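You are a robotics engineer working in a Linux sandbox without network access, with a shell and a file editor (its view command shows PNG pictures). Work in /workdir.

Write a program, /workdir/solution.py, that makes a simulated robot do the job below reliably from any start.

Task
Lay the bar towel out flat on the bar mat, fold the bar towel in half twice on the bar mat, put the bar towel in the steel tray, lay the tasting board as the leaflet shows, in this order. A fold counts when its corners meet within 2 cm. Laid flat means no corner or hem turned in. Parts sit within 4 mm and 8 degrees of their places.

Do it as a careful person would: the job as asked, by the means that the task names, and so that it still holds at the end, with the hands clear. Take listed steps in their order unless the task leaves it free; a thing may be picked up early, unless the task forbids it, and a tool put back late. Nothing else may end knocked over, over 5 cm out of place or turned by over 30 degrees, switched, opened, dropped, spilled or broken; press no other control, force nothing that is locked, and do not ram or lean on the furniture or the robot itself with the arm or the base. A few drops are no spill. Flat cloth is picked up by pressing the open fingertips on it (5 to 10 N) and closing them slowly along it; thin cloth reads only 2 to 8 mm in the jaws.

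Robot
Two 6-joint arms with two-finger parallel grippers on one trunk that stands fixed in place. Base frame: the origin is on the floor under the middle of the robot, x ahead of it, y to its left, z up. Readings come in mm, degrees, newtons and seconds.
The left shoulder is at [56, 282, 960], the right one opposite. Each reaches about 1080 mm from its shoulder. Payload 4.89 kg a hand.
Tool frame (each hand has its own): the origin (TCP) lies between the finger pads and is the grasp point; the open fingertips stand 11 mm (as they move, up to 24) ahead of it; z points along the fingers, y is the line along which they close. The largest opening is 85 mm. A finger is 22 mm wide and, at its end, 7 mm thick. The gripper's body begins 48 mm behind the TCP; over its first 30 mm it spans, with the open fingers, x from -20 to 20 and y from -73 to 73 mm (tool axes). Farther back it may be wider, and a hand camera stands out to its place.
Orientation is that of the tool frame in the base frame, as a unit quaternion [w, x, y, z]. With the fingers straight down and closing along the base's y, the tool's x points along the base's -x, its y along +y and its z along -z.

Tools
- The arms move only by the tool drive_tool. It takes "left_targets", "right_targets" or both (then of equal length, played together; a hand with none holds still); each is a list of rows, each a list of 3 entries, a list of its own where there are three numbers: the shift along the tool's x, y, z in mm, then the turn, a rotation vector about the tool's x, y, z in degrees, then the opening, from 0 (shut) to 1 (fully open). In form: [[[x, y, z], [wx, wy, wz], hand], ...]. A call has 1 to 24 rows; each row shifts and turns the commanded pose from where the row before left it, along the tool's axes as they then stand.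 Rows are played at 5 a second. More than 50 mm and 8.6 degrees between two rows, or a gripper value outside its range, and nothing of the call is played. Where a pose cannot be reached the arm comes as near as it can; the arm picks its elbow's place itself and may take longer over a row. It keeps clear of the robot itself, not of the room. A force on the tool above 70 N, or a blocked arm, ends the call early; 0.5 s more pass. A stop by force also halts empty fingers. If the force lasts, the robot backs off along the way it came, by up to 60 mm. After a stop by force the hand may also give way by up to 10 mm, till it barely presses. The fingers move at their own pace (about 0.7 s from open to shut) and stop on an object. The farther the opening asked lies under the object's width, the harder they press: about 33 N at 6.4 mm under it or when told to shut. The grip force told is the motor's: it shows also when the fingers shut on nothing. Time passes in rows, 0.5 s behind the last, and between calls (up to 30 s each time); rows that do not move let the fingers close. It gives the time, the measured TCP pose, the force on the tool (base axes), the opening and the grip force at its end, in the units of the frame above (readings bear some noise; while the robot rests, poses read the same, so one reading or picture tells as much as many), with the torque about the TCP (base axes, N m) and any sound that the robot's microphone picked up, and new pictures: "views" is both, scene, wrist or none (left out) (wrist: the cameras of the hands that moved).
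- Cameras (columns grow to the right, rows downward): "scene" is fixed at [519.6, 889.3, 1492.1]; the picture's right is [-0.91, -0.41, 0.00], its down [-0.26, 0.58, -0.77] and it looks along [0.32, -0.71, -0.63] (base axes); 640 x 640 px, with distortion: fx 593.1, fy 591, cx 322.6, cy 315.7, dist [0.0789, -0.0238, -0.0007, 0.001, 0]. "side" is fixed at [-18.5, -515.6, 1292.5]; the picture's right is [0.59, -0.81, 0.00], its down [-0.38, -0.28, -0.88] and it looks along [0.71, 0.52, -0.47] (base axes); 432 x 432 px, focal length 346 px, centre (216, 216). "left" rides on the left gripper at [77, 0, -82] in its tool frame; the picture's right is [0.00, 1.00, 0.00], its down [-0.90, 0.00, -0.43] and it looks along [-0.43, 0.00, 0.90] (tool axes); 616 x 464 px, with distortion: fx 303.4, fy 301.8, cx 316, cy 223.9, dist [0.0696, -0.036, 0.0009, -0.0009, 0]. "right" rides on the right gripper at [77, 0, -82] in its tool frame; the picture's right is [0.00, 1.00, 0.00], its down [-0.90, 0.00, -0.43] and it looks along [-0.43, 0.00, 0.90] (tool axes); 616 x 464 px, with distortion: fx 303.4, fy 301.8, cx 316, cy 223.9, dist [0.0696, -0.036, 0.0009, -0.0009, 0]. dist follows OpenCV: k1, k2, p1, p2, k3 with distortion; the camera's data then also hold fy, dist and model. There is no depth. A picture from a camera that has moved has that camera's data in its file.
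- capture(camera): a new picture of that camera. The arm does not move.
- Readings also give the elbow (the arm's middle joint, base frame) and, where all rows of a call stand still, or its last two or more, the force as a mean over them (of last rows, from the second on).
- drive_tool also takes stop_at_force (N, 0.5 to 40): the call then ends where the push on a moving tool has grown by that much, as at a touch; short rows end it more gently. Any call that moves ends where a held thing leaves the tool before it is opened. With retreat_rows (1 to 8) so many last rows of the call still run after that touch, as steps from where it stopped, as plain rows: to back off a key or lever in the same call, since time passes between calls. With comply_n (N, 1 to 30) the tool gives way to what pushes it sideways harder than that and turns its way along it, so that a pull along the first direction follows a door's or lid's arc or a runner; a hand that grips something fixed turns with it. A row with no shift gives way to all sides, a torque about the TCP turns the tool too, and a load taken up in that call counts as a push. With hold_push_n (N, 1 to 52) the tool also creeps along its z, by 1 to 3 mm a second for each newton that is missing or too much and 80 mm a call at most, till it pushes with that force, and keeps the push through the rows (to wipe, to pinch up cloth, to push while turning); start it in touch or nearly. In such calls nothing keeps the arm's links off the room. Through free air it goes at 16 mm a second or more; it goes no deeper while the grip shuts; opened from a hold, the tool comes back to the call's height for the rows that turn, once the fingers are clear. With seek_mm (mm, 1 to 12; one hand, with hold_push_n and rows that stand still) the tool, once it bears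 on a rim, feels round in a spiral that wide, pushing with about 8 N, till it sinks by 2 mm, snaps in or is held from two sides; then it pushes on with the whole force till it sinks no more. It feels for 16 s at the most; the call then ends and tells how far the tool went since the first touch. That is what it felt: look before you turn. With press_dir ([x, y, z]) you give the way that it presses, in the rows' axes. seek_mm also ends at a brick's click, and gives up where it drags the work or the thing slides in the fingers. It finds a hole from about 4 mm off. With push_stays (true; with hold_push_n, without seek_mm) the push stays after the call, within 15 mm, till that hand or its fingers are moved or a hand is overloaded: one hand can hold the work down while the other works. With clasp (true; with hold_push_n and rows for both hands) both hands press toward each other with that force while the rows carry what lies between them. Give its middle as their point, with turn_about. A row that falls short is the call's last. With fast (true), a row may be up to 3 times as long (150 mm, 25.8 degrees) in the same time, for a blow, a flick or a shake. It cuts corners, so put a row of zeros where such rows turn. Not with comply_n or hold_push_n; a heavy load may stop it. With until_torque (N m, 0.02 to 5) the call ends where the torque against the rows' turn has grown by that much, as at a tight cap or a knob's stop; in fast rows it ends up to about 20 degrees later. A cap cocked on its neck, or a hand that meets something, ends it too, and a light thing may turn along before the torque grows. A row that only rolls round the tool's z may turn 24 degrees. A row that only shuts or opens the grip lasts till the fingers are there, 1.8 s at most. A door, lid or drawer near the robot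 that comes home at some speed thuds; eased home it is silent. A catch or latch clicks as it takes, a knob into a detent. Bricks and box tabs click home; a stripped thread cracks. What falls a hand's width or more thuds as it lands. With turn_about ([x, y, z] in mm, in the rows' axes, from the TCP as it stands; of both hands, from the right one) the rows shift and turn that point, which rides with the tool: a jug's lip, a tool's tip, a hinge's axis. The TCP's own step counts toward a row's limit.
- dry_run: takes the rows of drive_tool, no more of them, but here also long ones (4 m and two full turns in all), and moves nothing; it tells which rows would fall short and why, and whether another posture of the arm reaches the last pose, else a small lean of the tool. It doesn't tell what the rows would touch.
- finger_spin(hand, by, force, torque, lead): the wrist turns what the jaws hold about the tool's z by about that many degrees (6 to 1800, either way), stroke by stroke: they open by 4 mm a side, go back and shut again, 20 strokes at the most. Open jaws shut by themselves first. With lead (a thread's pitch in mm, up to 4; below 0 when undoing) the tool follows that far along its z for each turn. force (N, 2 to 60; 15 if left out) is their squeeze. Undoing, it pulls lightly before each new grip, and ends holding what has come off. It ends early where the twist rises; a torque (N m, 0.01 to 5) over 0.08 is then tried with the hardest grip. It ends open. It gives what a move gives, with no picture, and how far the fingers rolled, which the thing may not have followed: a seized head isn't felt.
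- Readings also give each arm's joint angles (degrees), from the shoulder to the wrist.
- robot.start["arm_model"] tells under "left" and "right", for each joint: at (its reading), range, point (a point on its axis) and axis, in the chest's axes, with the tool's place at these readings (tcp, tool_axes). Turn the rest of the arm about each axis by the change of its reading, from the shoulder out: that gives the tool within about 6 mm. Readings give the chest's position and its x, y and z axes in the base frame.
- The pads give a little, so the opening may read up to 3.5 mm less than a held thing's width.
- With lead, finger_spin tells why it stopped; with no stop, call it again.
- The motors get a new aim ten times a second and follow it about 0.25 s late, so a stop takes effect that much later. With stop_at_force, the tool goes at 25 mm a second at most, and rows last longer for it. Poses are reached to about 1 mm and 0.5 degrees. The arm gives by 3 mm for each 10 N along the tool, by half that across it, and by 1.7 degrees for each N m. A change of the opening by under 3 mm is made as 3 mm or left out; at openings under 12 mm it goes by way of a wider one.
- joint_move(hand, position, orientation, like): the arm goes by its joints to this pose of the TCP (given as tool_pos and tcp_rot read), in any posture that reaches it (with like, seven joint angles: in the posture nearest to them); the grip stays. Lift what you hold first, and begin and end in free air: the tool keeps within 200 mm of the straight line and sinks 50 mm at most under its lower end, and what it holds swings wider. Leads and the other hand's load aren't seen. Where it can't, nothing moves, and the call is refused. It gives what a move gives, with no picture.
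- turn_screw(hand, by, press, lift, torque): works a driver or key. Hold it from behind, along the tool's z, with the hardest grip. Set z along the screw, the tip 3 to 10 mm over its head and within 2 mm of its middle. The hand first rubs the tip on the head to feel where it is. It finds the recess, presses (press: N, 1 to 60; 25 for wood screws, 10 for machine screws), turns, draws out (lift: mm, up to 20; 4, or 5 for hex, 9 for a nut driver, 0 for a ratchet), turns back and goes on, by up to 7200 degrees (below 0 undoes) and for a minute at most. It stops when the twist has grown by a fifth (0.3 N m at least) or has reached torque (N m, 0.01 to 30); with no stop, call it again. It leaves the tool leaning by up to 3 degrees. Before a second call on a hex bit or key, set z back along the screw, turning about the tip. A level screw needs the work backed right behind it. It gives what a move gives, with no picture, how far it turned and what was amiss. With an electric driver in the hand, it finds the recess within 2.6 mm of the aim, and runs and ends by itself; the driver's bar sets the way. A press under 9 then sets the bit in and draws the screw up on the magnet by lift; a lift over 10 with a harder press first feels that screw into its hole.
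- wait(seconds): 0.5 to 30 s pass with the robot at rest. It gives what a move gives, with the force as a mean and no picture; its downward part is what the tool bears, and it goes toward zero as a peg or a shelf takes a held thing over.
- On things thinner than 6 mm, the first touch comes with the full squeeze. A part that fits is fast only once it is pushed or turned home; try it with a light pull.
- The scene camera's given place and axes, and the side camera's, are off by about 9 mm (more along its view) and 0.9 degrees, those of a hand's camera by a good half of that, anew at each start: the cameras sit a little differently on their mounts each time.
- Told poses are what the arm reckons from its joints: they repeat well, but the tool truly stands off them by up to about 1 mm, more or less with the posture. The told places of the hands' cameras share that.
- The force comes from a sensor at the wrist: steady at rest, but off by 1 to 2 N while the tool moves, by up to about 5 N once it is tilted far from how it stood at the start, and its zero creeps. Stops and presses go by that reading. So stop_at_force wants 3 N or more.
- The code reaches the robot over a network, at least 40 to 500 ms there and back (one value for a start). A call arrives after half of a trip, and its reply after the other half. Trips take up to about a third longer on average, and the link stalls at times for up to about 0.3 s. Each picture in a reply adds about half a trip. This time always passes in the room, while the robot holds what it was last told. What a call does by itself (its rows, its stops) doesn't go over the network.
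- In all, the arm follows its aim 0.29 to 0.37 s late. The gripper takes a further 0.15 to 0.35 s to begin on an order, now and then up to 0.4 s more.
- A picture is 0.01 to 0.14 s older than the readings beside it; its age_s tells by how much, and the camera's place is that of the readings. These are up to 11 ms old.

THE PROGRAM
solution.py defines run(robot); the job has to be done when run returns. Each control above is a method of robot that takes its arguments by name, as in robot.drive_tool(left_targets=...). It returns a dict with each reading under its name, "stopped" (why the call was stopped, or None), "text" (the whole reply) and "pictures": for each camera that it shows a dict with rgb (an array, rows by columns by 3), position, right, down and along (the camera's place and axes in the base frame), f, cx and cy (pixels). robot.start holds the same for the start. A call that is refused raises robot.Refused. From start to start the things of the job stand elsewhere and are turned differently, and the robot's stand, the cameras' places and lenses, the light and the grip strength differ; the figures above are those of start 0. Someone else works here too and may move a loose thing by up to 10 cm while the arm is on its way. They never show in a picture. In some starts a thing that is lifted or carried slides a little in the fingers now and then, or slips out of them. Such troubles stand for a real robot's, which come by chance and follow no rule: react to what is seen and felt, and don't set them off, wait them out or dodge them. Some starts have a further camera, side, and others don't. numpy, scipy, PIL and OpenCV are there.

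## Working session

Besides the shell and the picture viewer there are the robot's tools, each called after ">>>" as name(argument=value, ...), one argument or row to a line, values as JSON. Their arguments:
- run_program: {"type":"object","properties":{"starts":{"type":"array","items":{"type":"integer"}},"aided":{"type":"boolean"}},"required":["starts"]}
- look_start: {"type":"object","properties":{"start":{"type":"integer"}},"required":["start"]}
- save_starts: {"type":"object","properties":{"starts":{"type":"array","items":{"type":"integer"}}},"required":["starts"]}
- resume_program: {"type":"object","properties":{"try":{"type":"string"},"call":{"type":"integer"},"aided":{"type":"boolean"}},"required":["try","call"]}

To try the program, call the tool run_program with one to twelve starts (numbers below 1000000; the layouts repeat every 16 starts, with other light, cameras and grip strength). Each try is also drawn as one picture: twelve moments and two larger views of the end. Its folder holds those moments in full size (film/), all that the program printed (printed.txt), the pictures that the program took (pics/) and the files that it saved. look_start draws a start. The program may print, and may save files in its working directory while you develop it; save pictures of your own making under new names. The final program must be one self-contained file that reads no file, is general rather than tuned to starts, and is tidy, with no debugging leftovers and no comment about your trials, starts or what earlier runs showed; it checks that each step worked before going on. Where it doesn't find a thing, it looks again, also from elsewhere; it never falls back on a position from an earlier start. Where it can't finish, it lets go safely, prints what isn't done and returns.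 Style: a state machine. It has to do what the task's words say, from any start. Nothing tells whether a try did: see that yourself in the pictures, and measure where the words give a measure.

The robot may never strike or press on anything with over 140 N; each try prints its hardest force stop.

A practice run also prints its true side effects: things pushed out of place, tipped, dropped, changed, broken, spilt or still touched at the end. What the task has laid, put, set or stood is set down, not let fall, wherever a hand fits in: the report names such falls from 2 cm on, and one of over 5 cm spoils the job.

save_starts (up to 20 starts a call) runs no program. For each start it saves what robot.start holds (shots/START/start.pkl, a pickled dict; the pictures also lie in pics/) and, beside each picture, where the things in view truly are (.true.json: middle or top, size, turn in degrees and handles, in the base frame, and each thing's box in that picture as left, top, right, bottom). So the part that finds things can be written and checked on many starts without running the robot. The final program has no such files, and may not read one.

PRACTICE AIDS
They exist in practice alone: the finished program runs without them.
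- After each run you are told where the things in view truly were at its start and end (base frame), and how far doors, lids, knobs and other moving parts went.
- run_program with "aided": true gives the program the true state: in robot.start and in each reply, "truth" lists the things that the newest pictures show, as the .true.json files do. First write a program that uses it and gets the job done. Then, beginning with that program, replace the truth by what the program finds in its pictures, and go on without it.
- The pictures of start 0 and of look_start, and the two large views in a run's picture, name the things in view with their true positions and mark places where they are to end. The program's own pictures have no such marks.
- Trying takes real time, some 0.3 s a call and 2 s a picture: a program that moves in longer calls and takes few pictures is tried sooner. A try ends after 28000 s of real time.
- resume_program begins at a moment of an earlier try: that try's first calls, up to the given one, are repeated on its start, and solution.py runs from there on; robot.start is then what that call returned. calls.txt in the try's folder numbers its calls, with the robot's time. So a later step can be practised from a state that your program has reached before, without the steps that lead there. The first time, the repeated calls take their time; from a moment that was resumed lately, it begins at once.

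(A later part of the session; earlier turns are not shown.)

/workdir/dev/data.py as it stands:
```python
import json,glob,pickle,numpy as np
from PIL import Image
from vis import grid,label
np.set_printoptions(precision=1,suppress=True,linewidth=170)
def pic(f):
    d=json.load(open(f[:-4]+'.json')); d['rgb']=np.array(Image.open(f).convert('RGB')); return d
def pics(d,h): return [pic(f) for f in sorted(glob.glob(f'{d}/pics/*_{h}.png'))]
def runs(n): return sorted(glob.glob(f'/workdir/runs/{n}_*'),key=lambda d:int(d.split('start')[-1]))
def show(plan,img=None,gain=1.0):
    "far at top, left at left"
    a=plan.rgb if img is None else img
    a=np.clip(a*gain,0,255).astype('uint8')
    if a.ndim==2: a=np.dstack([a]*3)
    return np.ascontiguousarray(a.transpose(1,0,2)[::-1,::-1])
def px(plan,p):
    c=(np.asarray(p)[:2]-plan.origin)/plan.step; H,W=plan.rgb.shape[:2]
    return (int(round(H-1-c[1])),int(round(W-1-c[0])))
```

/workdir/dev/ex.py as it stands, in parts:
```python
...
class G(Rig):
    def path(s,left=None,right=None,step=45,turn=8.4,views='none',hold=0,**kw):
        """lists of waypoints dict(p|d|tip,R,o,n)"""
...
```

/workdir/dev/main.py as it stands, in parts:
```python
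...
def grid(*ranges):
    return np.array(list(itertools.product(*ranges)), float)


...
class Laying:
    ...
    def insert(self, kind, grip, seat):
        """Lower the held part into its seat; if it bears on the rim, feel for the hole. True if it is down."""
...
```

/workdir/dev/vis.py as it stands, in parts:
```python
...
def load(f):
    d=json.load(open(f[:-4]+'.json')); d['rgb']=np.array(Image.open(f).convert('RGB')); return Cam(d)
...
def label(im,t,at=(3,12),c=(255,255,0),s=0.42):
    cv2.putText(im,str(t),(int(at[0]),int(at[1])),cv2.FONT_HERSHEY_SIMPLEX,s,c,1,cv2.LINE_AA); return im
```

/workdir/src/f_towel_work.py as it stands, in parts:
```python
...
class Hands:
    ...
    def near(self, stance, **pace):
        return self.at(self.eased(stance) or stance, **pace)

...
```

```bash
cd /workdir; grep -h '!!' runs/045_*/log.txt | sed -E 's/ *!! [0-9]+ //; s/[0-9.]+/N/g' | cut -c1-150 | sort | uniq -c | sort -rn; grep -n -B1 -i 'force' runs/045_start13[01]/spy.txt | cut -c1-230; for s in 123 125 127; do grep -A6 -m1 "STATE FIRST" runs/045_start$s/log.txt | cut -c1-160; done; grep -A22 -m1 "STATE SECOND" runs/045_start120/log.txt | cut -c1-200
```

```text
     19 left hand out of reach, approached as far as the arm can: row N (row N: joint N at its end (N is at the shoulder); short by N mm and N degrees)
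      8 stopped in row N (right hand): the held thing left the tool; the commanded pose is now the measured one
      5 stopped in row N (left hand): the held thing left the tool; the commanded pose is now the measured one
      3 stopped in row N (right hand): the force on the tool passed its limit at N N (the readings are from after the stop); the commanded pose is now the mea
      1 right hand out of reach, approached as far as the arm can: row N (row N: joint N at its end (N is at the shoulder); short by N mm and N degrees)
      1 left hand out of reach, approached as far as the arm can: row N (row N: joint N at its end (N is at the shoulder); short by N mm and N degrees) | righ
runs/045_start130/spy.txt-11-11 28.8 drive_tool l [548.  48. 752.] o0.0 g29 f[0. 1. 1.] r [ 604. -342. 1067.] o0.0 g29 f[-0.  1.  1.] 
runs/045_start130/spy.txt:12:12 31.6 drive_tool l [579.  49. 752.] o0.0 g29 f[-0.  1.  0.] r [ 604. -342. 1067.] o0.0 g29 f[-0.  1.  0.] stopped in row 11 (left hand): the force on the tool changed by as much as was asked; the com
--
runs/045_start130/spy.txt-29-29 87.7 drive_tool l [ 732.   71. 1076.] o1.9 g36 f[1. 0. 0.] r [ 731. -122. 1074.] o1.9 g36 f[-0.  0. -0.] 
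runs/045_start130/spy.txt:30:30 93.0 drive_tool l [ 732.  120. 1078.] o1.9 g36 f[ 0. -2. -0.] r [ 732. -172. 1074.] o1.9 g36 f[-0.  2. -0.] stopped in row 23 (right hand): the force on the tool changed by as much as was asked; the
--
runs/045_start130/spy.txt-40-40 127.5 drive_tool l [ 730.   93. 1077.] o2.6 g36 f[ 1.  0. -0.] r [ 733. -146. 1077.] o3.8 g35 f[ 0.  1. -0.] 
runs/045_start130/spy.txt:41:41 129.3 drive_tool l [ 731.  100. 1078.] o2.6 g36 f[-0. -2.  0.] r [ 733. -153. 1078.] o3.8 g36 f[-0.  2.  0.] stopped in row 6 (right hand): the force on the tool changed by as much as was asked; the
--
runs/045_start130/spy.txt-52-52 171.6 drive_tool l [ 831.   96. 1077.] o2.9 g36 f[ 0. -0.  0.] r [ 832. -146. 1077.] o2.6 g35 f[ 0.  1. -1.] 
runs/045_start130/spy.txt:53:53 173.0 drive_tool l [ 831.   99. 1077.] o2.9 g36 f[ 0. -2.  0.] r [ 832. -149. 1077.] o2.6 g36 f[-0.  2. -0.] stopped in row 4 (left hand): the force on the tool changed by as much as was asked; the 
--
runs/045_start130/spy.txt-62-62 202.4 drive_tool l [ 831.   61. 1078.] o1.9 g36 f[ 0.  1. -0.] r [ 833. -112. 1078.] o3.2 g36 f[-1.  1.  1.] 
runs/045_start130/spy.txt:63:63 207.1 drive_tool l [ 831.  104. 1077.] o1.9 g36 f[ 0. -2.  1.] r [ 833. -156. 1078.] o3.2 g36 f[0. 3. 0.] stopped in row 20 (left hand): the force on the tool changed by as much as was asked; the co
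--
runs/045_start130/spy.txt-78-78 269.5 drive_tool l [ 733.  101. 1077.] o1.9 g35 f[-0. -0.  0.] r [ 732. -153. 1078.] o2.6 g36 f[-0. -0.  0.] 
runs/045_start130/spy.txt:79:79 271.5 drive_tool l [ 733.  110. 1076.] o1.9 g36 f[ 0. -3.  0.] r [ 732. -163. 1077.] o2.6 g35 f[-0.  3.  0.] stopped in row 7 (left hand): the force on the tool changed by as much as was asked; the 
--
runs/045_start130/spy.txt-99-99 346.0 drive_tool l [ 833.   76. 1076.] o2.6 g36 f[ 0. -0. -0.] r [ 832. -122. 1076.] o2.6 g36 f[-0.  0.  0.] 
runs/045_start130/spy.txt:100:100 347.3 drive_tool l [ 833.   79. 1075.] o2.6 g36 f[-0. -2.  1.] r [ 832. -124. 1078.] o2.6 g37 f[-0.  2.  1.] stopped in row 3 (left hand): the force on the tool changed by as much as was asked; th
--
runs/045_start130/spy.txt-113-113 389.7 drive_tool l [ 832.  104. 1076.] o2.6 g26 f[0. 0. 1.] r [ 834. -156. 1076.] o2.6 g35 f[-1.  0.  0.] 
runs/045_start130/spy.txt:114:114 391.2 drive_tool l [ 832.  109. 1076.] o2.6 g26 f[ 1. -2.  1.] r [ 834. -160. 1076.] o2.6 g36 f[-1.  2.  0.] stopped in row 4 (left hand): the force on the tool changed by as much as was asked; th
--
runs/045_start130/spy.txt-131-131 450.9 drive_tool l [584.  48. 742.] o65.3 g0 f[ 3. -0.  1.] r [585. -86. 742.] o63.4 g0 f[ 0. -0. -0.] 
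runs/045_start130/spy.txt:132:132 452.9 drive_tool l [580.  48. 773.] o65.3 g0 f[ 3. -0.  1.] r [585. -85. 750.] o77.4 g0 f[ 0.  1. -1.] stopped in row 7 (right hand): the force on the tool passed its limit at 84 N (the readings a
runs/045_start130/spy.txt:133:133 455.2 drive_tool l [582.  48. 778.] o63.4 g0 f[ 4. -1.  0.] r [588. -86. 751.] o72.0 g2 f[-0. -1. -6.] stopped in row 6 (right hand): the force on the tool passed its limit at 83 N (the readings a
--
runs/045_start130/spy.txt-180-180 613.6 drive_tool l [ 829.   51. 1078.] o1.9 g36 f[0. 1. 1.] r [ 832.  -98. 1077.] o1.9 g36 f[ 0. -1.  0.] 
runs/045_start130/spy.txt:181:181 616.5 drive_tool l [ 829.   72. 1077.] o1.9 g36 f[ 1. -1.  1.] r [ 833. -120. 1078.] o1.9 g36 f[ 0.  1. -0.] stopped in row 11 (left hand): the force on the tool changed by as much as was asked; t
--
runs/045_start130/spy.txt-191-191 655.3 drive_tool l [ 730.  103. 1078.] o1.9 g36 f[1. 0. 0.] r [ 732. -155. 1078.] o2.6 g36 f[0. 0. 0.] 
runs/045_start130/spy.txt:192:192 657.8 drive_tool l [ 731.  120. 1078.] o1.9 g36 f[ 1. -2.  1.] r [ 733. -171. 1078.] o2.6 g36 f[ 1.  1. -0.] stopped in row 9 (left hand): the force on the tool changed by as much as was asked; th
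--
runs/045_start130/spy.txt-213-213 726.9 drive_tool l [ 733.   72. 1077.] o2.6 g36 f[0. 0. 0.] r [ 733. -123. 1076.] o2.6 g36 f[ 0.  0. -1.] 
runs/045_start130/spy.txt:214:214 728.6 drive_tool l [ 732.   78. 1077.] o2.6 g35 f[ 0. -2.  0.] r [ 733. -130. 1077.] o2.6 g36 f[ 0.  2. -0.] stopped in row 5 (left hand): the force on the tool changed by as much as was asked; th
--
runs/045_start130/spy.txt-224-224 762.5 drive_tool l [ 832.   78. 1075.] o2.9 g30 f[1. 0. 1.] r [ 832. -126. 1076.] o1.9 g36 f[1. 0. 0.] 
runs/045_start130/spy.txt:225:225 764.2 drive_tool l [ 832.   85. 1075.] o2.9 g30 f[ 0. -2.  1.] r [ 832. -133. 1076.] o1.9 g36 f[ 0.  2. -0.] stopped in row 5 (right hand): the force on the tool changed by as much as was asked; t
--
runs/045_start130/spy.txt-241-241 828.0 drive_tool l [ 832.   75. 1077.] o3.5 g32 f[ 1. -1.  0.] r [ 832. -125. 1076.] o3.2 g32 f[ 1.  1. -1.] 
runs/045_start130/spy.txt:242:242 829.5 drive_tool l [ 833.   78. 1076.] o3.5 g31 f[ 0. -3.  1.] r [ 833. -129. 1077.] o3.2 g32 f[ 0.  3. -1.] stopped in row 4 (left hand): the force on the tool changed by as much as was asked; th
--
runs/045_start130/spy.txt-258-258 904.6 drive_tool l [ 828.   45. 1076.] o3.5 g30 f[ 1. -1.  1.] r [ 826.  -94. 1077.] o2.6 g35 f[ 1.  1. -1.] 
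runs/045_start130/spy.txt:259:259 906.0 drive_tool l [ 828.   47. 1076.] o3.5 g30 f[ 1. -1.  1.] r [ 826.  -96. 1077.] o2.6 g37 f[ 1.  2. -1.] stopped in row 4 (left hand): the force on the tool changed by as much as was asked; th
--
runs/045_start130/spy.txt-284-284 988.7 drive_tool l [ 831.   74. 1077.] o3.2 g28 f[ 1.  0. -0.] r [ 832. -124. 1077.] o2.6 g33 f[ 0.  1. -1.] 
runs/045_start130/spy.txt:285:285 991.6 drive_tool l [ 831.   95. 1076.] o3.2 g28 f[ 1. -2.  1.] r [ 832. -146. 1077.] o2.6 g32 f[ 1.  2. -0.] stopped in row 11 (left hand): the force on the tool changed by as much as was asked; t
--
runs/045_start130/spy.txt-294-294 1023.9 drive_tool l [ 731.  103. 1076.] o2.6 g36 f[ 2. -0. -0.] r [ 731. -153. 1077.] o2.6 g36 f[ 0. -0. -0.] 
runs/045_start130/spy.txt:295:295 1025.7 drive_tool l [ 731.  109. 1076.] o2.6 g36 f[ 1. -1.  0.] r [ 732. -159. 1076.] o2.6 g36 f[ 0.  2. -0.] stopped in row 5 (left hand): the force on the tool changed by as much as was asked; t
--
runs/045_start130/spy.txt-304-304 1054.3 drive_tool l [ 832.   71. 1076.] o1.9 g36 f[ 1. -1.  0.] r [ 833. -119. 1074.] o1.9 g36 f[-0.  2. -0.] 
runs/045_start130/spy.txt:305:305 1055.7 drive_tool l [ 832.   73. 1076.] o1.9 g36 f[ 0. -2.  0.] r [ 833. -122. 1074.] o1.6 g36 f[ 1.  2. -1.] stopped in row 4 (left hand): the force on the tool changed by as much as was asked; t
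--
runs/045_start130/spy.txt-314-314 1084.5 drive_tool l [ 732.   77. 1076.] o2.9 g32 f[2. 0. 1.] r [ 733. -130. 1075.] o2.6 g26 f[ 0.  1. -0.] 
runs/045_start130/spy.txt:315:315 1086.1 drive_tool l [ 732.   81. 1076.] o2.9 g32 f[ 1. -2.  0.] r [ 732. -134. 1075.] o2.6 g26 f[ 2.  2. -0.] stopped in row 5 (right hand): the force on the tool changed by as much as was asked; 
--
runs/045_start130/spy.txt-328-328 1128.2 drive_tool l [ 832.  120. 1078.] o2.6 g36 f[ 1. -0.  0.] r [ 834. -174. 1076.] o2.6 g36 f[ 1. -0.  0.] 
runs/045_start130/spy.txt:329:329 1129.9 drive_tool l [ 832.  126. 1077.] o2.6 g36 f[ 0. -2.  0.] r [ 834. -180. 1076.] o2.6 g36 f[ 1.  3. -1.] stopped in row 5 (right hand): the force on the tool changed by as much as was asked; 
--
runs/045_start130/spy.txt-338-338 1157.3 drive_tool l [ 732.  111. 1077.] o2.6 g36 f[ 1. -0. -1.] r [ 733. -164. 1075.] o1.9 g36 f[ 0.  0. -1.] 
runs/045_start130/spy.txt:339:339 1158.8 drive_tool l [ 733.  116. 1078.] o2.6 g36 f[ 0. -2. -0.] r [ 734. -168. 1076.] o1.9 g36 f[1. 2. 1.] stopped in row 4 (left hand): the force on the tool changed by as much as was asked; the 
--
runs/045_start130/spy.txt-352-352 1200.9 drive_tool l [ 833.   80. 1075.] o2.6 g36 f[ 1. -0. -0.] r [ 832. -128. 1076.] o2.6 g24 f[2. 1. 0.] 
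runs/045_start130/spy.txt:353:353 1202.5 drive_tool l [ 832.   85. 1075.] o2.6 g36 f[ 0. -2. -0.] r [ 832. -133. 1077.] o2.6 g24 f[ 1.  1. -0.] stopped in row 4 (left hand): the force on the tool changed by as much as was asked; t
--
runs/045_start131/spy.txt-10-10 27.1 drive_tool l [547.  49. 751.] o0.0 g21 f[ 0. -0.  1.] r [ 600. -340. 1068.] o0.0 g22 f[ 0. -0. -0.] 
runs/045_start131/spy.txt:11:11 29.8 drive_tool l [579.  49. 751.] o0.0 g20 f[-1. -0.  0.] r [ 600. -340. 1068.] o0.0 g21 f[ 0. -0. -0.] stopped in row 11 (left hand): the force on the tool changed by as much as was asked; the com
--
runs/045_start131/spy.txt-28-28 79.0 drive_tool l [ 831.   83. 1076.] o3.5 g19 f[-0. -0.  0.] r [ 829. -136. 1076.] o4.9 g22 f[ 0. -0. -1.] 
runs/045_start131/spy.txt:29:29 82.0 drive_tool l [ 832.  108. 1075.] o3.5 g19 f[-2. -2. -0.] r [ 829. -161. 1077.] o4.9 g23 f[ 0.  1. -0.] stopped in row 12 (right hand): the force on the tool changed by as much as was asked; the
--
runs/045_start131/spy.txt-38-38 114.8 drive_tool l [ 730.   32. 1076.] o2.4 g20 f[0. 0. 0.] r [ 730.  -84. 1074.] o2.4 g11 f[ 1.  0. -0.] 
runs/045_start131/spy.txt:39:39 116.1 drive_tool l [ 730.   36. 1076.] o2.4 g20 f[-0. -1.  0.] r [ 731.  -88. 1074.] o2.4 g12 f[0. 0. 0.] stopped in row 4 (left hand): the force on the tool changed by as much as was asked; the com
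--
runs/045_start131/spy.txt-49-49 146.4 drive_tool l [ 730.  103. 1076.] o2.4 g19 f[-0. -0. -0.] r [ 730. -153. 1076.] o2.4 g17 f[ 0.  0. -0.] 
runs/045_start131/spy.txt:50:50 148.4 drive_tool l [ 731.  114. 1077.] o2.4 g18 f[-0. -3.  0.] r [ 731. -166. 1076.] o2.4 g17 f[ 0.  2. -1.] stopped in row 7 (right hand): the force on the tool changed by as much as was asked; the
--
runs/045_start131/spy.txt-62-62 186.1 drive_tool l [ 731.  107. 1079.] o3.1 g26 f[ 0. -0.  1.] r [ 730. -159. 1077.] o2.8 g26 f[ 0. -0. -0.] 
runs/045_start131/spy.txt:63:63 187.8 drive_tool l [ 731.  115. 1079.] o3.1 g25 f[ 0. -2.  1.] r [ 730. -168. 1077.] o2.8 g26 f[1. 1. 1.] stopped in row 6 (left hand): the force on the tool changed by as much as was asked; the com
--
runs/045_start131/spy.txt-73-73 221.4 drive_tool l [ 830.   71. 1077.] o2.4 g26 f[0. 0. 1.] r [ 829. -123. 1077.] o2.4 g25 f[ 0. -0.  0.] 
runs/045_start131/spy.txt:74:74 222.6 drive_tool l [ 830.   73. 1077.] o2.4 g26 f[ 0. -2.  1.] r [ 829. -125. 1077.] o2.4 g26 f[ 0.  2. -0.] stopped in row 4 (left hand): the force on the tool changed by as much as was asked; the 
--
runs/045_start131/spy.txt-85-85 259.9 drive_tool l [ 731.   59. 1078.] o2.4 g26 f[-0. -0.  0.] r [ 731. -111. 1079.] o2.4 g26 f[0. 0. 0.] 
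runs/045_start131/spy.txt:86:86 261.2 drive_tool l [ 730.   62. 1078.] o2.4 g26 f[ 0. -2.  1.] r [ 731. -114. 1079.] o2.4 g26 f[-0.  2.  0.] stopped in row 4 (left hand): the force on the tool changed by as much as was asked; the 
--
runs/045_start131/spy.txt-96-96 290.6 drive_tool l [ 831.  100. 1077.] o2.4 g24 f[ 0. -0.  0.] r [ 830. -153. 1074.] o3.5 g26 f[ 1. -0.  0.] 
runs/045_start131/spy.txt:97:97 292.1 drive_tool l [ 831.  105. 1077.] o2.4 g24 f[ 0. -1.  0.] r [ 830. -158. 1073.] o3.5 g26 f[ 0.  0. -0.] stopped in row 5 (right hand): the force on the tool changed by as much as was asked; the
--
runs/045_start131/spy.txt-110-110 333.6 drive_tool l [ 828.   77. 1076.] o2.4 g25 f[ 0.  0. -0.] r [ 833. -131. 1075.] o2.4 g26 f[ 0. -0. -0.] 
runs/045_start131/spy.txt:111:111 335.2 drive_tool l [ 828.   83. 1076.] o2.4 g26 f[ 0. -3.  0.] r [ 833. -137. 1076.] o2.4 g26 f[1. 2. 0.] stopped in row 5 (left hand): the force on the tool changed by as much as was asked; the c
--
runs/045_start131/spy.txt-124-124 376.3 drive_tool l [ 828.  119. 1076.] o2.4 g26 f[ 0. -0.  1.] r [ 830. -170. 1077.] o2.4 g26 f[ 0.  1. -0.] 
runs/045_start131/spy.txt:125:125 377.9 drive_tool l [ 829.  125. 1076.] o2.4 g26 f[ 0. -2.  0.] r [ 830. -177. 1076.] o2.4 g26 f[1. 2. 0.] stopped in row 5 (right hand): the force on the tool changed by as much as was asked; the 
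--
runs/045_start131/spy.txt-138-138 420.5 drive_tool l [ 731.  116. 1077.] o2.4 g26 f[ 1. -0.  1.] r [ 730. -170. 1076.] o2.4 g26 f[ 0.  0. -0.] 
runs/045_start131/spy.txt:139:139 421.8 drive_tool l [ 731.  118. 1077.] o2.4 g26 f[ 0. -3.  0.] r [ 729. -172. 1075.] o2.4 g26 f[ 0.  2. -0.] stopped in row 4 (left hand): the force on the tool changed by as much as was asked; th
--
runs/045_start131/spy.txt-153-153 468.5 drive_tool l [ 830.   78. 1078.] o2.4 g26 f[-0.  0.  0.] r [ 831. -128. 1077.] o2.4 g26 f[ 0. -0. -0.] 
runs/045_start131/spy.txt:154:154 470.1 drive_tool l [ 830.   84. 1079.] o2.4 g26 f[ 0. -2.  0.] r [ 830. -134. 1077.] o2.4 g26 f[ 0.  2. -0.] stopped in row 5 (left hand): the force on the tool changed by as much as was asked; th
--
runs/045_start131/spy.txt-168-168 517.7 drive_tool l [ 830.  106. 1069.] o2.8 g25 f[ 0. -0.  0.] r [ 830. -158. 1076.] o2.4 g26 f[ 1. -0.  0.] 
runs/045_start131/spy.txt:169:169 519.5 drive_tool l [ 831.  114. 1069.] o2.8 g25 f[ 0. -2.  0.] r [ 830. -166. 1076.] o2.4 g26 f[0. 2. 0.] stopped in row 6 (left hand): the force on the tool changed by as much as was asked; the c
--
runs/045_start131/spy.txt-183-183 566.9 drive_tool l [ 830.   79. 1077.] o2.4 g18 f[0. 0. 0.] r [ 829. -132. 1077.] o2.4 g26 f[0. 0. 0.] 
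runs/045_start131/spy.txt:184:184 568.3 drive_tool l [ 830.   82. 1077.] o2.4 g19 f[ 0. -2.  1.] r [ 829. -135. 1077.] o2.4 g25 f[0. 2. 0.] stopped in row 4 (left hand): the force on the tool changed by as much as was asked; the c
--
runs/045_start131/spy.txt-193-193 598.7 drive_tool l [ 731.   73. 1076.] o2.4 g26 f[ 0. -0.  0.] r [ 730. -127. 1076.] o2.4 g26 f[ 1. -0.  0.] 
runs/045_start131/spy.txt:194:194 600.4 drive_tool l [ 731.   81. 1077.] o2.4 g26 f[ 0. -1.  0.] r [ 730. -134. 1076.] o2.4 g25 f[ 1.  0. -0.] stopped in row 5 (right hand): the force on the tool changed by as much as was asked; t
--
runs/045_start131/spy.txt-207-207 641.1 drive_tool l [ 730.  114. 1077.] o2.4 g26 f[0. 0. 0.] r [ 731. -166. 1075.] o2.4 g20 f[ 0. -0.  0.] 
runs/045_start131/spy.txt:208:208 642.7 drive_tool l [ 730.  121. 1077.] o2.4 g25 f[ 0. -2.  1.] r [ 731. -172. 1076.] o2.4 g20 f[ 1.  2. -1.] stopped in row 5 (left hand): the force on the tool changed by as much as was asked; th
--
runs/045_start131/spy.txt-226-226 705.8 drive_tool l [584.  43. 742.] o66.1 g0 f[ 0. -1. -0.] r [585. -90. 742.] o64.4 g0 f[ 2. -3. -0.] 
runs/045_start131/spy.txt:227:227 707.8 drive_tool l [579.  43. 775.] o66.1 g0 f[ 0. -2.  0.] r [586. -90. 751.] o79.1 g0 f[ 2. -3. -0.] stopped in row 8 (right hand): the force on the tool passed its limit at 79 N (the readings a
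STATE FIRST_FOLD t227 #73 real454
237s #76 grip 24.4 23.7 o 0.0 1.9
243s #78 NEAT? [807. -32.] 0.1 [312. 256.] 95 [314. 259.] [6. 1. 2. 6.] o 85.2 85.2
== 8 FIRST_FOLD t243 #78 real478 (956 96 749) (956 -158 745) (650 -162 745) (650 97 745) open 0.93 top 759
SPREAD 259
STATE FLATTEN t243 #78 real478
== 9  t245 #79 real481 (956 96 749) (956 -158 745) (650 -162 745) (650 97 745) open 0.93 top 759
STATE FIRST_FOLD t284 #82 real615
296s #85 grip 22.2 21.1 o 0.0 2.5
303s #87 NEAT? [802. -25.] 0.1 [322. 257.] 81 [329. 263.] [8. 2. 5. 8.] o 85.2 85.2
== 9 FIRST_FOLD t303 #87 real646 (960 98 745) (953 -156 745) (645 -156 751) (634 101 745) open 0.95 top 757
SPREAD 257
STATE FLATTEN t303 #87 real646
== 10  t304 #88 real649 (960 98 745) (953 -156 745) (645 -156 751) (634 101 745) open 0.95 top 757
STATE FIRST_FOLD t471 #136 real1006
482s #139 grip 19.5 22.4 o 2.2 0.0
488s #141 NEAT? [760. -31.] 2.7 [257. 317.] 93 [264. 320.] [3. 2. 6. 1.] o 85.1 85.1
== 16 FIRST_FOLD t488 #141 real1031 (621 120 745) (878 131 745) (891 -183 747) (636 -188 745) open 0.94 top 761
SPREAD 257
STATE FLATTEN t488 #141 real1031
== 17  t490 #142 real1034 (621 120 745) (878 131 745) (891 -183 747) (636 -188 745) open 0.94 top 761
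STATE SECOND_FOLD t222 #67 real479
222s #67 depth 26.3 o 85.1 84.8
   at 68 (568 62 725) (816 61 746) (815 66 745) (571 56 717) open 0.5 top 752
   at 69 (563 59 766) (816 61 746) (815 66 745) (563 56 756) open 0.51 top 766
   at 70 (565 60 766) (816 61 746) (815 66 745) (571 55 756) open 0.51 top 766
242s #72 grip 15.2 37.9 o 2.9 2.3
245s #73 grip 37.9 38.0 o 2.3 2.3
   at 73 (561 59 762) (817 62 746) (815 66 745) (569 55 758) open 0.51 top 762
252s #75 laid [792.  43. 762.] o 2.3 2.3
   at 75 (803 60 788) (817 61 746) (815 66 745) (801 56 785) open 0.23 top 788
261s #77 NEAT? [770. -19.] -1.3 [126. 164.] 89 [132. 171.] [6. 2. 2. 3.] o 85.1 85.1
== 7 SECOND_FOLD t261 #77 real587 (840 62 745) (818 61 746) (815 66 745) (838 55 751) open 0.27 top 764
SPREAD 25 26
STATE STOW t261 #77 real587
268s #80 tray [724.1, -376.9, 739.9, -0.1] 83 o 85.1 85.1
281s #84 grip 37.7 o 85.1 4.3
   at 86 (839 62 745) (817 62 746) (815 66 745) (837 55 751) open 0.24 top 793
291s #88 grip 29.2 o 12.4 4.3
293s #89 grip 28.8 o 12.4 4.3
295s #90 grip 29.1 o 12.4 4.3
   at 92 (837 63 745) (815 62 746) (812 67 745) (835 57 752) open 0.26 top 782
   at 94 (831 68 746) (804 66 745) (801 70 745) (830 61 751) open 0.24 top 814
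313s #96 grip 29.7 o 12.4 3.6
```

```bash
cd /workdir; python3 - <<'E'
import sys; sys.path.insert(0,'dev')
from data import *
import glob,re
from PIL import Image
ims=[]
for s in (120,121,122,123,124,125,126,127,128,131):
    d=f'runs/045_start{s}'; L=open(d+'/log.txt').read()
    for k,c in (('SECOND_FOLD',(240,200)),('STOW',(240,200))):
        n=re.findall(r'== (\d+) '+k,L)[0]; im=np.array(Image.open(f'{d}/top{int(n):02d}.png'))
        ims.append(cv2.resize(im[90:310,140:340],None,fx=1.5,fy=1.5,interpolation=cv2.INTER_CUBIC))
grid(ims,6)
E
```

```text
Traceback (most recent call last):
  File "<stdin>", line 10, in <module>
NameError: name 'cv2' is not defined
```

View /workdir/view/m.png

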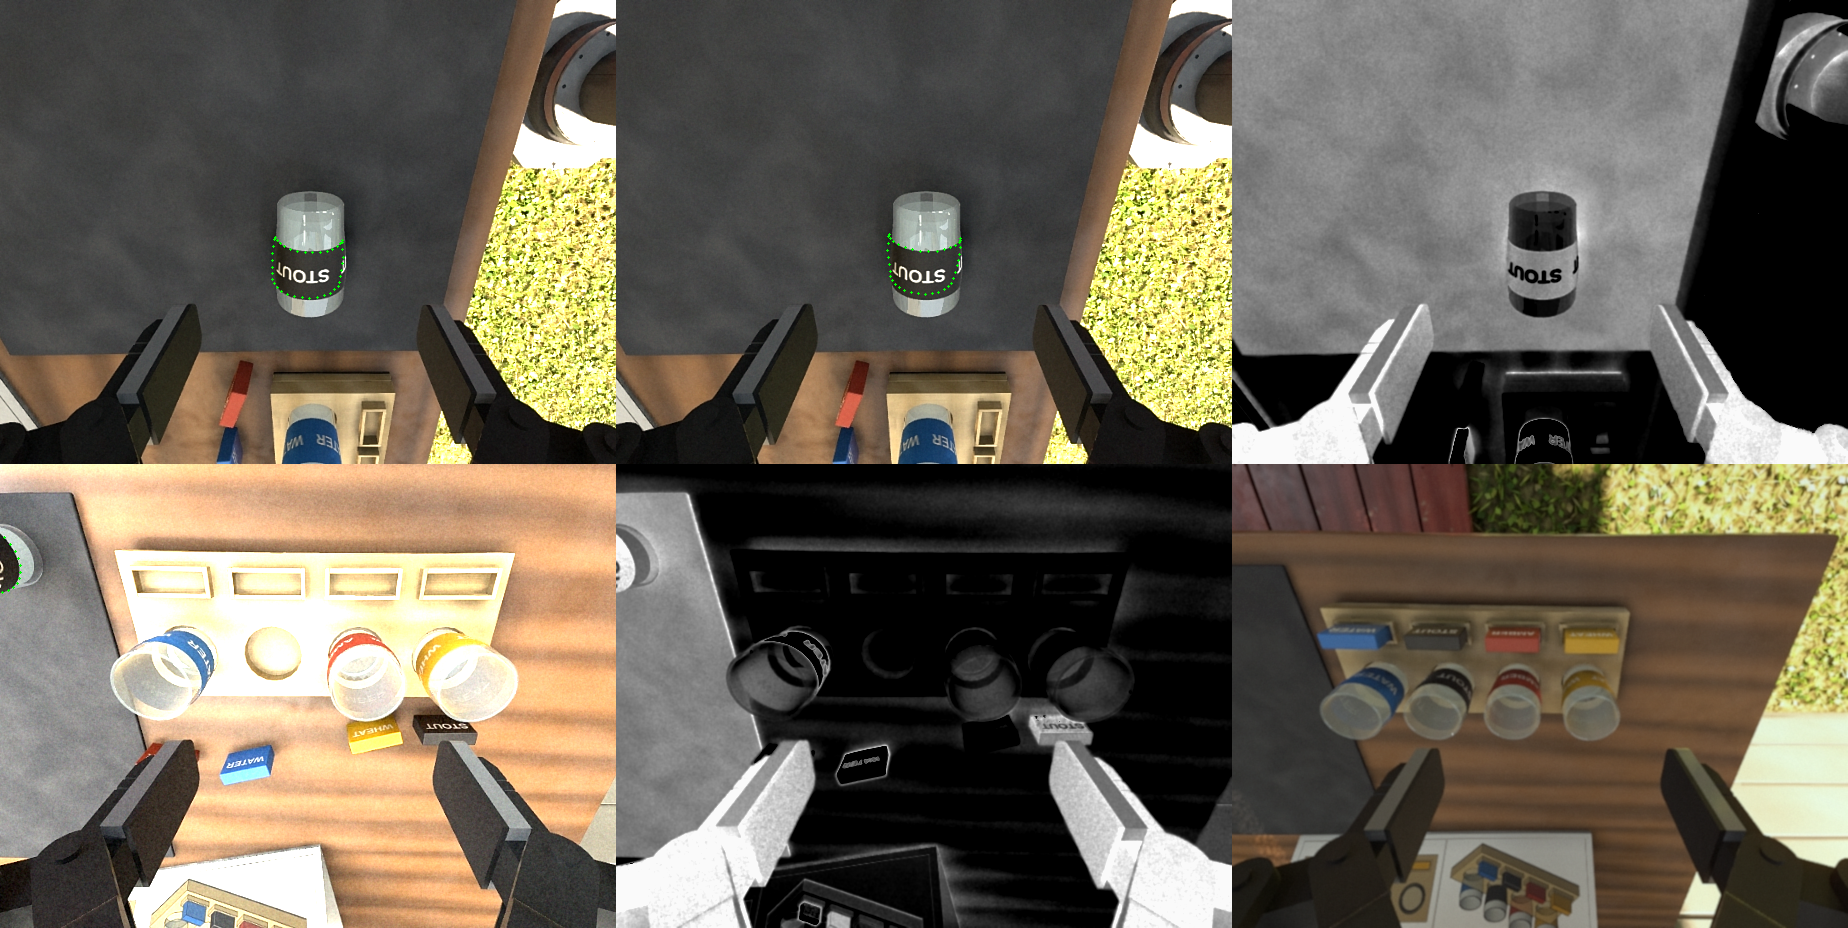

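```bash
cd /workdir; cat > dev/folds.py <<'E'
import sys; sys.path.insert(0,'/workdir/dev')
from data import *
import glob,re,cv2
from PIL import Image
ims=[]
for d in sorted(glob.glob(f'/workdir/runs/{sys.argv[1]}_*')):
    L=open(d+'/log.txt').read()
    for k in sys.argv[2:]:
        for n in re.findall(r'== (\d+) '+k,L)[:1]:
            im=np.array(Image.open(f'{d}/top{int(n):02d}.png'))
            ims.append(label(cv2.resize(im[95:305,145:335],None,fx=1.4,fy=1.4,interpolation=cv2.INTER_CUBIC),d[-3:],(3,15)))
grid(ims,6)
E
python3 dev/folds.py 045 SECOND_FOLD STOW; for d in runs/045_*; do echo -n "${d: -3} "; grep -A14 -m1 "STATE SECOND" $d/log.txt | grep -E "depth|^   at|laid|^==" | sed -E 's/ o [0-9.]+ [0-9.]+$//; s/ open.*//; s/^[0-9]+s #[0-9]+ //' | python3 -c "
import sys,re
out=[]
for l in sys.stdin:
    c=[tuple(map(int,m)) for m in re.findall(r'\((\d+) (-?\d+) (\d+)\)',l)]
    if c:
        if not 'idx' in globals(): idx=sorted(range(4),key=lambda i:c[i][0])[:2]
        out.append(' '.join('%d/%d'%(c[i][0],c[i][2]-740) for i in idx))
    else: out.append(l.strip())
print(' | '.join(out))"; done
```

```text
120 depth 26.3 | 568/-15 571/-23 | 563/26 563/16 | 565/26 571/16 | 561/22 569/18 | laid [792.  43. 762.] | 803/48 801/45 | 840/5 838/11
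121 depth 22.0 | 568/-4 572/-16 | 569/23 565/16 | 574/23 571/16 | 570/19 569/18 | laid [801.  45. 758.] | 809/36 810/40 | 830/11 829/20
122 depth 23.1 | 567/1 569/-13 | 569/20 566/17 | 574/25 575/22 | 569/20 571/18 | laid [800.  43. 758.] | 809/38 808/39 | 831/6 829/14
123 depth 25.3 | 566/-13 568/-16 | 563/21 564/19 | 565/20 571/18 | 561/23 570/19 | laid [796.  43. 762.] | 807/48 804/43 | 838/5 838/6
124 depth 24.1 | 565/-2 570/-10 | 569/23 568/14 | 574/26 572/18 | 572/19 571/19 | laid [799.  45. 757.] | 806/35 807/39 | 827/7 825/13
125 depth 24.0 | 563/-8 565/-9 | 564/25 566/21 | 571/27 573/23 | 566/20 570/18 | laid [796.  45. 758.] | 805/40 804/39 | 826/8 823/14
126 depth 26.3 | 561/-3 572/-12 | 567/29 568/13 | 570/31 571/15 | 564/21 570/19 | laid [793.  45. 759.] | 803/43 801/41 | 829/8 819/15
127 depth 23.6 | 566/-10 567/-9 | 566/18 565/20 | 572/20 569/24 | 571/19 564/22 | laid [801.  42. 761.] | 809/43 811/46 | 831/11 840/6
128 depth 22.7 | 564/3 569/-16 | 568/22 563/15 | 572/29 572/21 | 566/21 570/18 | laid [801.  44. 763.] | 810/44 808/43 | 840/5 835/13
129 depth 19.0 | 569/-3 570/-4 | 569/18 571/17 | 571/20 575/19 | 569/20 574/18 | laid [808.  46. 758.] | 816/37 814/35 | 868/14 853/9 | 868/14 853/9
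130 depth 24.9 | 571/-21 572/-9 | 560/6 567/6 | 561/13 568/12 | 563/21 567/21 | laid [796.  44. 757.] | 808/47 806/39 | 829/15 829/12
131 depth 22.6 | 566/-3 573/-14 | 565/10 567/6 | 567/18 572/14 | 565/21 571/18 | laid [802.  41. 762.] | 811/45 809/43 | 846/9 832/17
```

View /workdir/view/m.png

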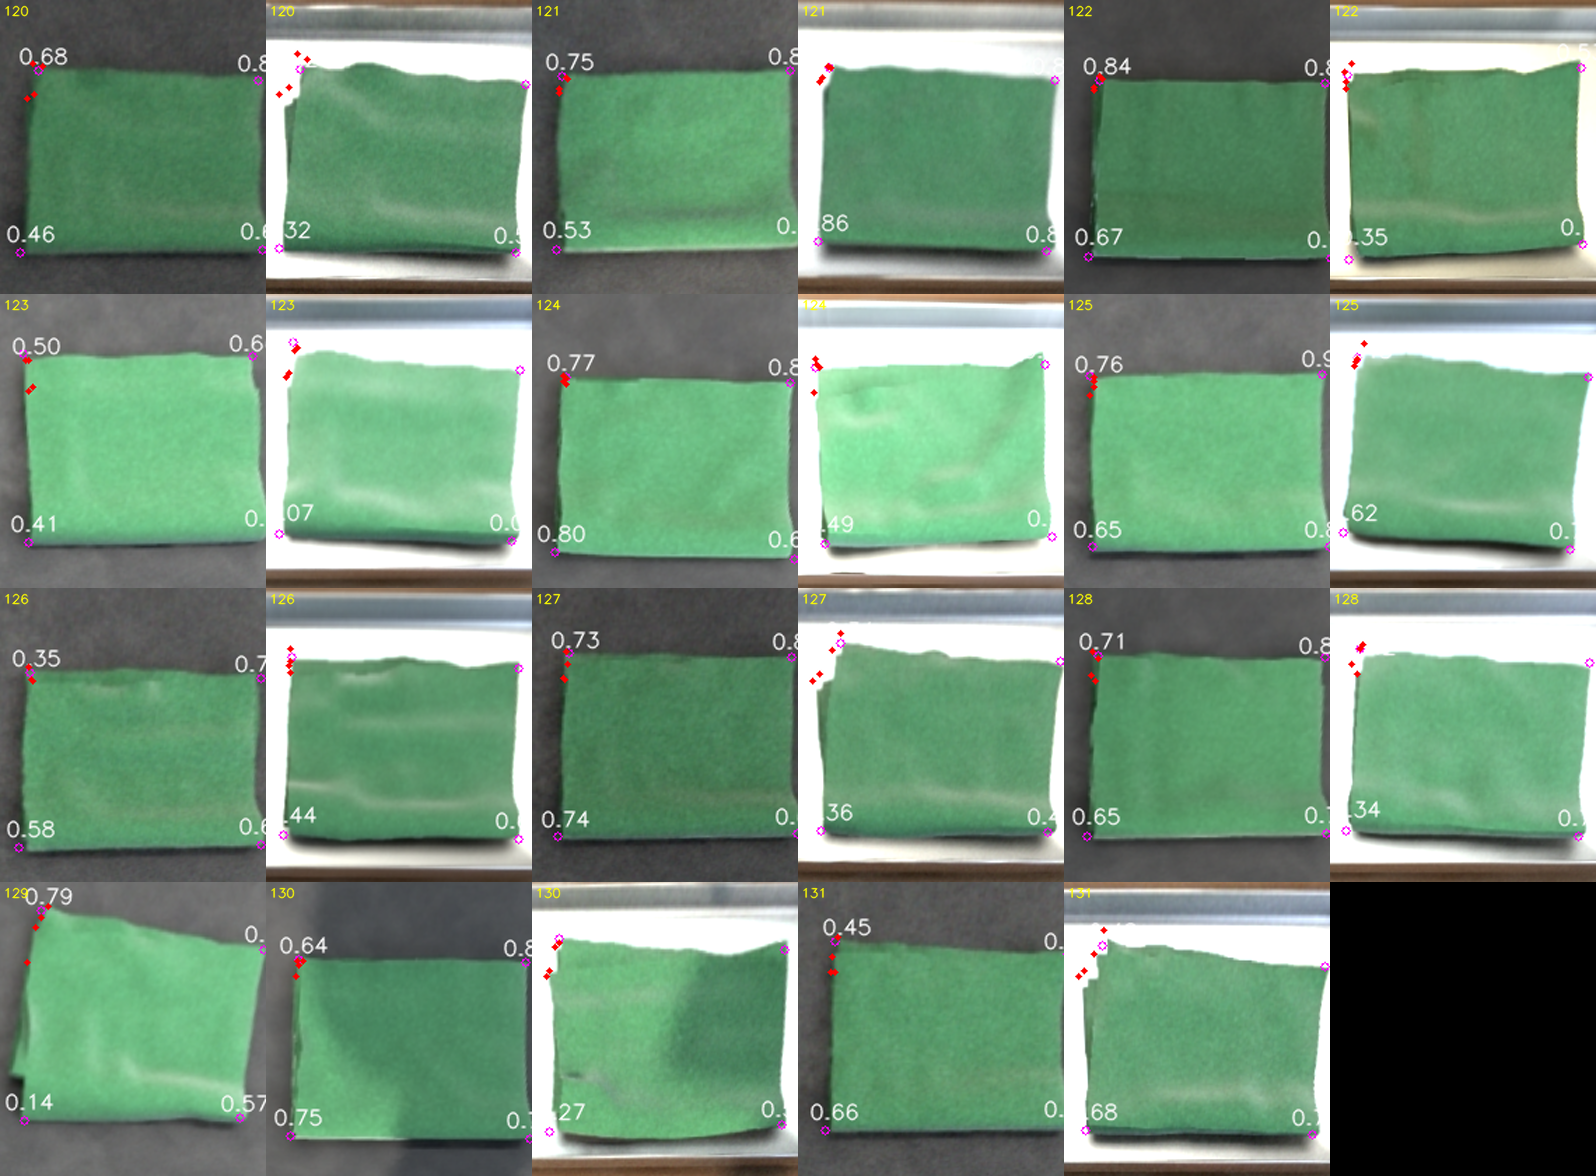

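```bash
cd /workdir; for s in 120 121 122 123 124 125 126 127 128 129 130 131; do echo "$s: $(awk '/STATE SECOND/{f=1} /STATE STOW/{f=0} /STATE FLATTEN/{f=0} f' runs/045_start$s/log.txt | grep -E '!!|laid' | sed -E 's/out of reach, approached as far as the arm can//; s/\(1 is at the shoulder\)//; s/; the commanded.*//' | cut -c1-150| tr '\n' ';')"; done; grep -h '!!' runs/045_start12[0-3]/log.txt | grep -v held | sed -E 's/out of reach, approached as far as the arm can//; s/\(1 is at the shoulder\)//'| cut -c1-140; sed -n 68,78p runs/045_start120/spy.txt | cut -c1-120;  sed -n 98,108p runs/045_start122/spy.txt | cut -c1-120; python3 - <<'E'
import pickle
m=pickle.load(open('/workdir/shots/0/start.pkl','rb'))['arm_model']['left']; print(m['range'])
E
```

```text
120: 252s #75 laid [792.  43. 762.] o 2.3 2.3;
121:    !! 99 stopped in row 8 (left hand): the held thing left the tool;   !! 100 stopped in row 4 (right hand): the held thing left the tool;344s #102 laid [801.  45. 758.] o 2.9 2.4;
122:    !! 87 stopped in row 4 (right hand): the held thing left the tool;302s #89 laid [800.  43. 758.] o 2.4 2.4;
123:    !! 118 stopped in row 8 (right hand): the held thing left the tool;   !! 119 stopped in row 4 (left hand): the held thing left the tool;385s #121 laid [796.  43. 762.] o 2.5 2.5;
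124: 254s #79 laid [799.  45. 757.] o 2.7 2.7;
125:    !! 134 stopped in row 8 (right hand): the held thing left the tool;486s #137 laid [796.  45. 758.] o 2.8 2.8;
126: 221s #72 laid [793.  45. 759.] o 2.4 2.4;
127: 642s #185 laid [801.  42. 761.] o 3.0 2.2;
128:    !! 100 stopped in row 4 (right hand): the held thing left the tool;333s #102 laid [801.  44. 763.] o 2.9 2.9;
129: 1301s #395 laid [808.  46. 758.] o 2.7 2.7;
130:    !! 132 stopped in row 7 (right hand): the force on the tool passed its limit at 84 N (the readings are from after the stop);   !! 133 stopped in row 6 (right hand): the force on the tool passed its limit at 83 N (the readings are from after the stop);   !! 135 stopped in row 4 (left hand): the held thing left the tool;467s #137 laid [796.  44. 757.] o 2.6 2.9;
131:    !! 227 stopped in row 8 (right hand): the force on the tool passed its limit at 79 N (the readings are from after the stop);   !! 230 stopped in row 3 (left hand): the held thing left the tool;723s #233 laid [802.  41. 762.] o 2.8 2.4;
   !! 43 left hand : row 4 (row 4: joint 3 at its end ; short by 40.0 mm and 0.0 degrees)
   !! 44 left hand : row 3 (row 3: joint 3 at its end ; short by 30.0 mm and 0.0 degrees)
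   !! 32 left hand : row 4 (row 4: joint 3 at its end ; short by 30.0 mm and 0.0 degrees)
   !! 33 left hand : row 3 (row 3: joint 3 at its end ; short by 40.0 mm and 0.0 degrees)
   !! 54 left hand : row 4 (row 4: joint 3 at its end ; short by 11.0 mm and 0.0 degrees)
   !! 55 left hand : row 3 (row 3: joint 3 at its end ; short by 40.0 mm and 0.0 degrees)
   !! 67 left hand : row 4 (row 4: joint 3 at its end ; short by 10.0 mm and 0.0 degrees)
   !! 68 left hand : row 3 (row 3: joint 3 at its end ; short by 40.0 mm and 0.0 degrees)
68 228.1 drive_tool l [582.  47. 742.] o64.4 g0 f[2. 2. 3.] r [583. -86. 743.] o66.1 g0 f[ 0.  2. -1.] 
69 230.6 drive_tool l [576.  46. 785.] o64.4 g0 f[2. 2. 3.] r [577. -87. 784.] o66.1 g0 f[ 1.  2. -1.] 
70 232.0 drive_tool l [583.  46. 785.] o64.4 g0 f[3. 2. 3.] r [586. -86. 784.] o66.1 g0 f[-0.  3. -1.] 
71 234.5 drive_tool l [568.  45. 759.] o7.2 g0 f[3. 2. 3.] r [569. -86. 760.] o6.8 g0 f[ 1.  3. -0.] 
72 242.1 drive_tool l [568.  45. 759.] o2.9 g15 f[3. 2. 3.] r [569. -86. 760.] o2.3 g38 f[ 1.  3. -0.] 
73 244.6 drive_tool l [568.  45. 759.] o2.3 g38 f[3. 2. 3.] r [569. -86. 760.] o2.3 g38 f[ 1.  3. -0.] 
74 250.3 drive_tool l [797.  47. 792.] o2.3 g38 f[-0.  0.  0.] r [800. -81. 792.] o2.3 g38 f[ 2. -0.  1.] 
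75 251.5 drive_tool l [801.  46. 784.] o2.3 g38 f[ 0. -2.  7.] r [803. -81. 781.] o2.3 g38 f[ 2. -0.  1.] 
76 257.9 drive_tool l [848.  49. 850.] o30.1 g0 f[-1.  0. -1.] r [850. -82. 853.] o30.4 g0 f[ 1.  0. -0.] 
77 261.1 drive_tool l [ 718.  128. 1138.] o85.1 g0 f[-1. -0. -0.] r [ 720. -152. 1139.] o85.1 g0 f[ 0. -0.  0.] 
78 263.8 drive_tool l [ 598.  318. 1098.] o85.1 g0 f[ 0. -0. -0.] r [ 720. -152. 1138.] o85.1 g0 f[ 0. -0.  0.] 
98 331.9 drive_tool l [601.  76. 876.] o84.8 g0 f[ 2. -3. -1.] r [713. -33. 773.] o7.9 g22 f[-2. -0.  2.] 
99 334.1 drive_tool l [601.  76. 876.] o84.8 g0 f[ 2. -3. -1.] r [713. -33. 775.] o7.9 g22 f[-0.  0.  1.] 
100 336.3 drive_tool l [601.  76. 876.] o84.8 g0 f[ 2. -3. -1.] r [714. -32. 776.] o7.6 g21 f[-1.  0.  0.] 
101 338.6 drive_tool l [601.  76. 876.] o84.8 g0 f[ 2. -3. -1.] r [714. -32. 778.] o7.2 g20 f[-0.  0.  0.] 
102 340.2 drive_tool l [601.  76. 876.] o84.8 g0 f[ 2. -3. -1.] r [721. -35. 804.] o7.2 g19 f[0. 0. 0.] 
103 344.3 drive_tool l [743.  43. 793.] o80.0 g0 f[ 1. -2. -1.] r [721. -35. 803.] o7.2 g19 f[ 0.  0. -0.] 
104 347.5 drive_tool l [717.  45. 771.] o13.7 g0 f[ 3. -2. -1.] r [720. -35. 803.] o7.2 g19 f[ 0.  0. -0.] 
105 354.9 drive_tool l [717.  45. 771.] o5.2 g5 f[ 3. -3. -0.] r [720. -35. 803.] o7.2 g19 f[-0.  1. -0.] 
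106 362.1 drive_tool l [717.  45. 771.] o5.2 g5 f[ 3. -3. -0.] r [720. -35. 803.] o7.2 g19 f[-0.  0. -1.] 
107 369.1 drive_tool l [717.  45. 771.] o5.2 g5 f[ 3. -3. -1.] r [720. -35. 803.] o7.2 g18 f[-0.  1. -0.] 
108 376.2 drive_tool l [717.  45. 771.] o5.2 g5 f[ 2. -3. -0.] r [720. -35. 803.] o7.2 g19 f[-0.  1. -1.] 
[[-170.0, 170.0], [-95.0, 112.0], [0.0, 0.0], [2.0, 164.0], [-66.0, 273.0], [-170.0, 170.0], [-175.0, 175.0]]
```

```bash
cd /workdir; grep -h '^edge' runs/045_*/log.txt | cut -c6-11 | tr '\n' ' '; echo; cat > dev/stages.py <<'E'
import sys,re,glob,numpy as np
for d in sorted(glob.glob(f'/workdir/runs/{sys.argv[1]}_*')):
    L=open(d+'/log.txt').read().split('\n'); out=[]; on=False; order=None; prev=None
    for l in L:
        c=np.array([tuple(map(int,m)) for m in re.findall(r'\((\d+) (-?\d+) (\d+)\)',l)])
        if len(c)!=4:
            if on and ' grip ' in l: out.append('g'+l.split()[3].split('.')[0])
            if on and l.startswith('STATE') and 'STOW' not in l: on=False; print(d[-3:],' '.join(out)); out=[]
            continue
        if 'FIRST_FOLD' in l: near=np.argsort(c[:,0]); order=sorted(near[2:],key=lambda i:c[i,2])+sorted(near[:2],key=lambda i:-c[i,2])
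        if 'SECOND_FOLD' in l: on=True
        if on:
            r=(c[order][1:]-c[order][0])[:,:2]; s='['+' '.join('%d,%d'%tuple(x) for x in r)+']'
            out.append(s if prev is None or np.abs(r-prev).max()>1 or l.startswith('==') else '"'); prev=r
E
python3 dev/stages.py 045
```

```text
-209.5 -211.1 -209.7 -210.8 -208.3 -210.8 -208.7 -210.7 -210.3 -208.9 -211.4 -209.7 
120 [3,-5 25,-4 23,-11] g37 " g29 g28 g29 " [3,-4 30,-2 29,-9] g29 [3,-4 30,-3 28,-11] [5,-6 29,-12 25,-19] [5,-7 29,-13 25,-20]
121 [-3,0 8,-5 7,-6] g20 [-2,0 8,-7 6,-9] g24 [-2,0 7,-6 6,-7] [-1,0 8,-5 10,-6] g21 " [3,-2 13,-6 12,-8] [3,-2 11,-6 10,-8]
122 [2,0 10,-4 8,-6] g21 g21 g21 [2,0 7,-4 -12,-5] g4 g5 g4 [5,0 11,-4 -7,-4] [6,0 11,-4 -4,-3] g28 " [6,2 12,-3 -7,1] [7,1 13,-4 -5,0]
123 [3,-3 22,0 22,2] g16 g15 g15 [2,-3 21,-2 18,-3] g25 g25 g25 " [1,-2 22,-1 19,-1] g25 " [-3,3 19,-5 16,-3] [-3,2 18,-6 16,-4]
124 [-2,-2 4,0 2,-2] g6 g22 [-2,-2 5,0 -15,0] g21 [-2,-2 4,1 -22,3] [-1,-2 5,1 -20,3] g22 " [-2,-2 4,1 -22,1] [-2,-2 4,1 -20,2]
125 [-6,3 7,0 4,0] g17 g17 g16 [-6,2 8,-1 0,-2] g22 g26 " [-3,2 13,-1 -5,4] g19 " [3,-1 15,-6 -1,1] [2,-1 13,-6 -3,1]
126 [0,0 9,2 -1,-1] g33 g33 g32 [0,0 9,3 -7,-3] g33 " [1,0 9,3 -4,-2] g28 " [3,0 12,0 -6,-1] [3,-1 12,-1 -5,-1]
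127 [-1,-1 19,-2 10,-3] g16 g14 g12 [0,-1 17,-12 8,-15] g27 [1,0 22,-13 14,-14] [2,-2 30,-15 19,-13] g21 " [5,-5 34,-20 22,-14] [5,-5 34,-20 22,-14]
128 [4,3 21,2 16,-2] g17 g26 " g22 g22 g22 [3,3 21,1 15,1] [5,4 22,2 15,3] g20 [4,4 20,1 13,2] [7,5 21,-4 18,-2] [7,4 21,-4 18,-2]
129 [32,-10 40,-15 25,-6]
130 [8,-2 11,-1 11,-5] g36 [7,-2 10,-1 -8,4] g18 g22 [8,-3 10,-2 -13,5] [9,-2 12,-2 -8,3] g26 " [17,-4 20,-7 -4,2] [17,-4 20,-7 -4,2] [17,-4 20,-7 -4,2]
131 [0,-3 25,-5 11,-1] g20 [0,-3 22,-14 8,-13] g23 [-1,-3 23,-13 8,-10] [1,-1 28,-12 12,-8] g25 " [4,-4 33,-17 16,-10] [4,-4 33,-18 16,-11]
```

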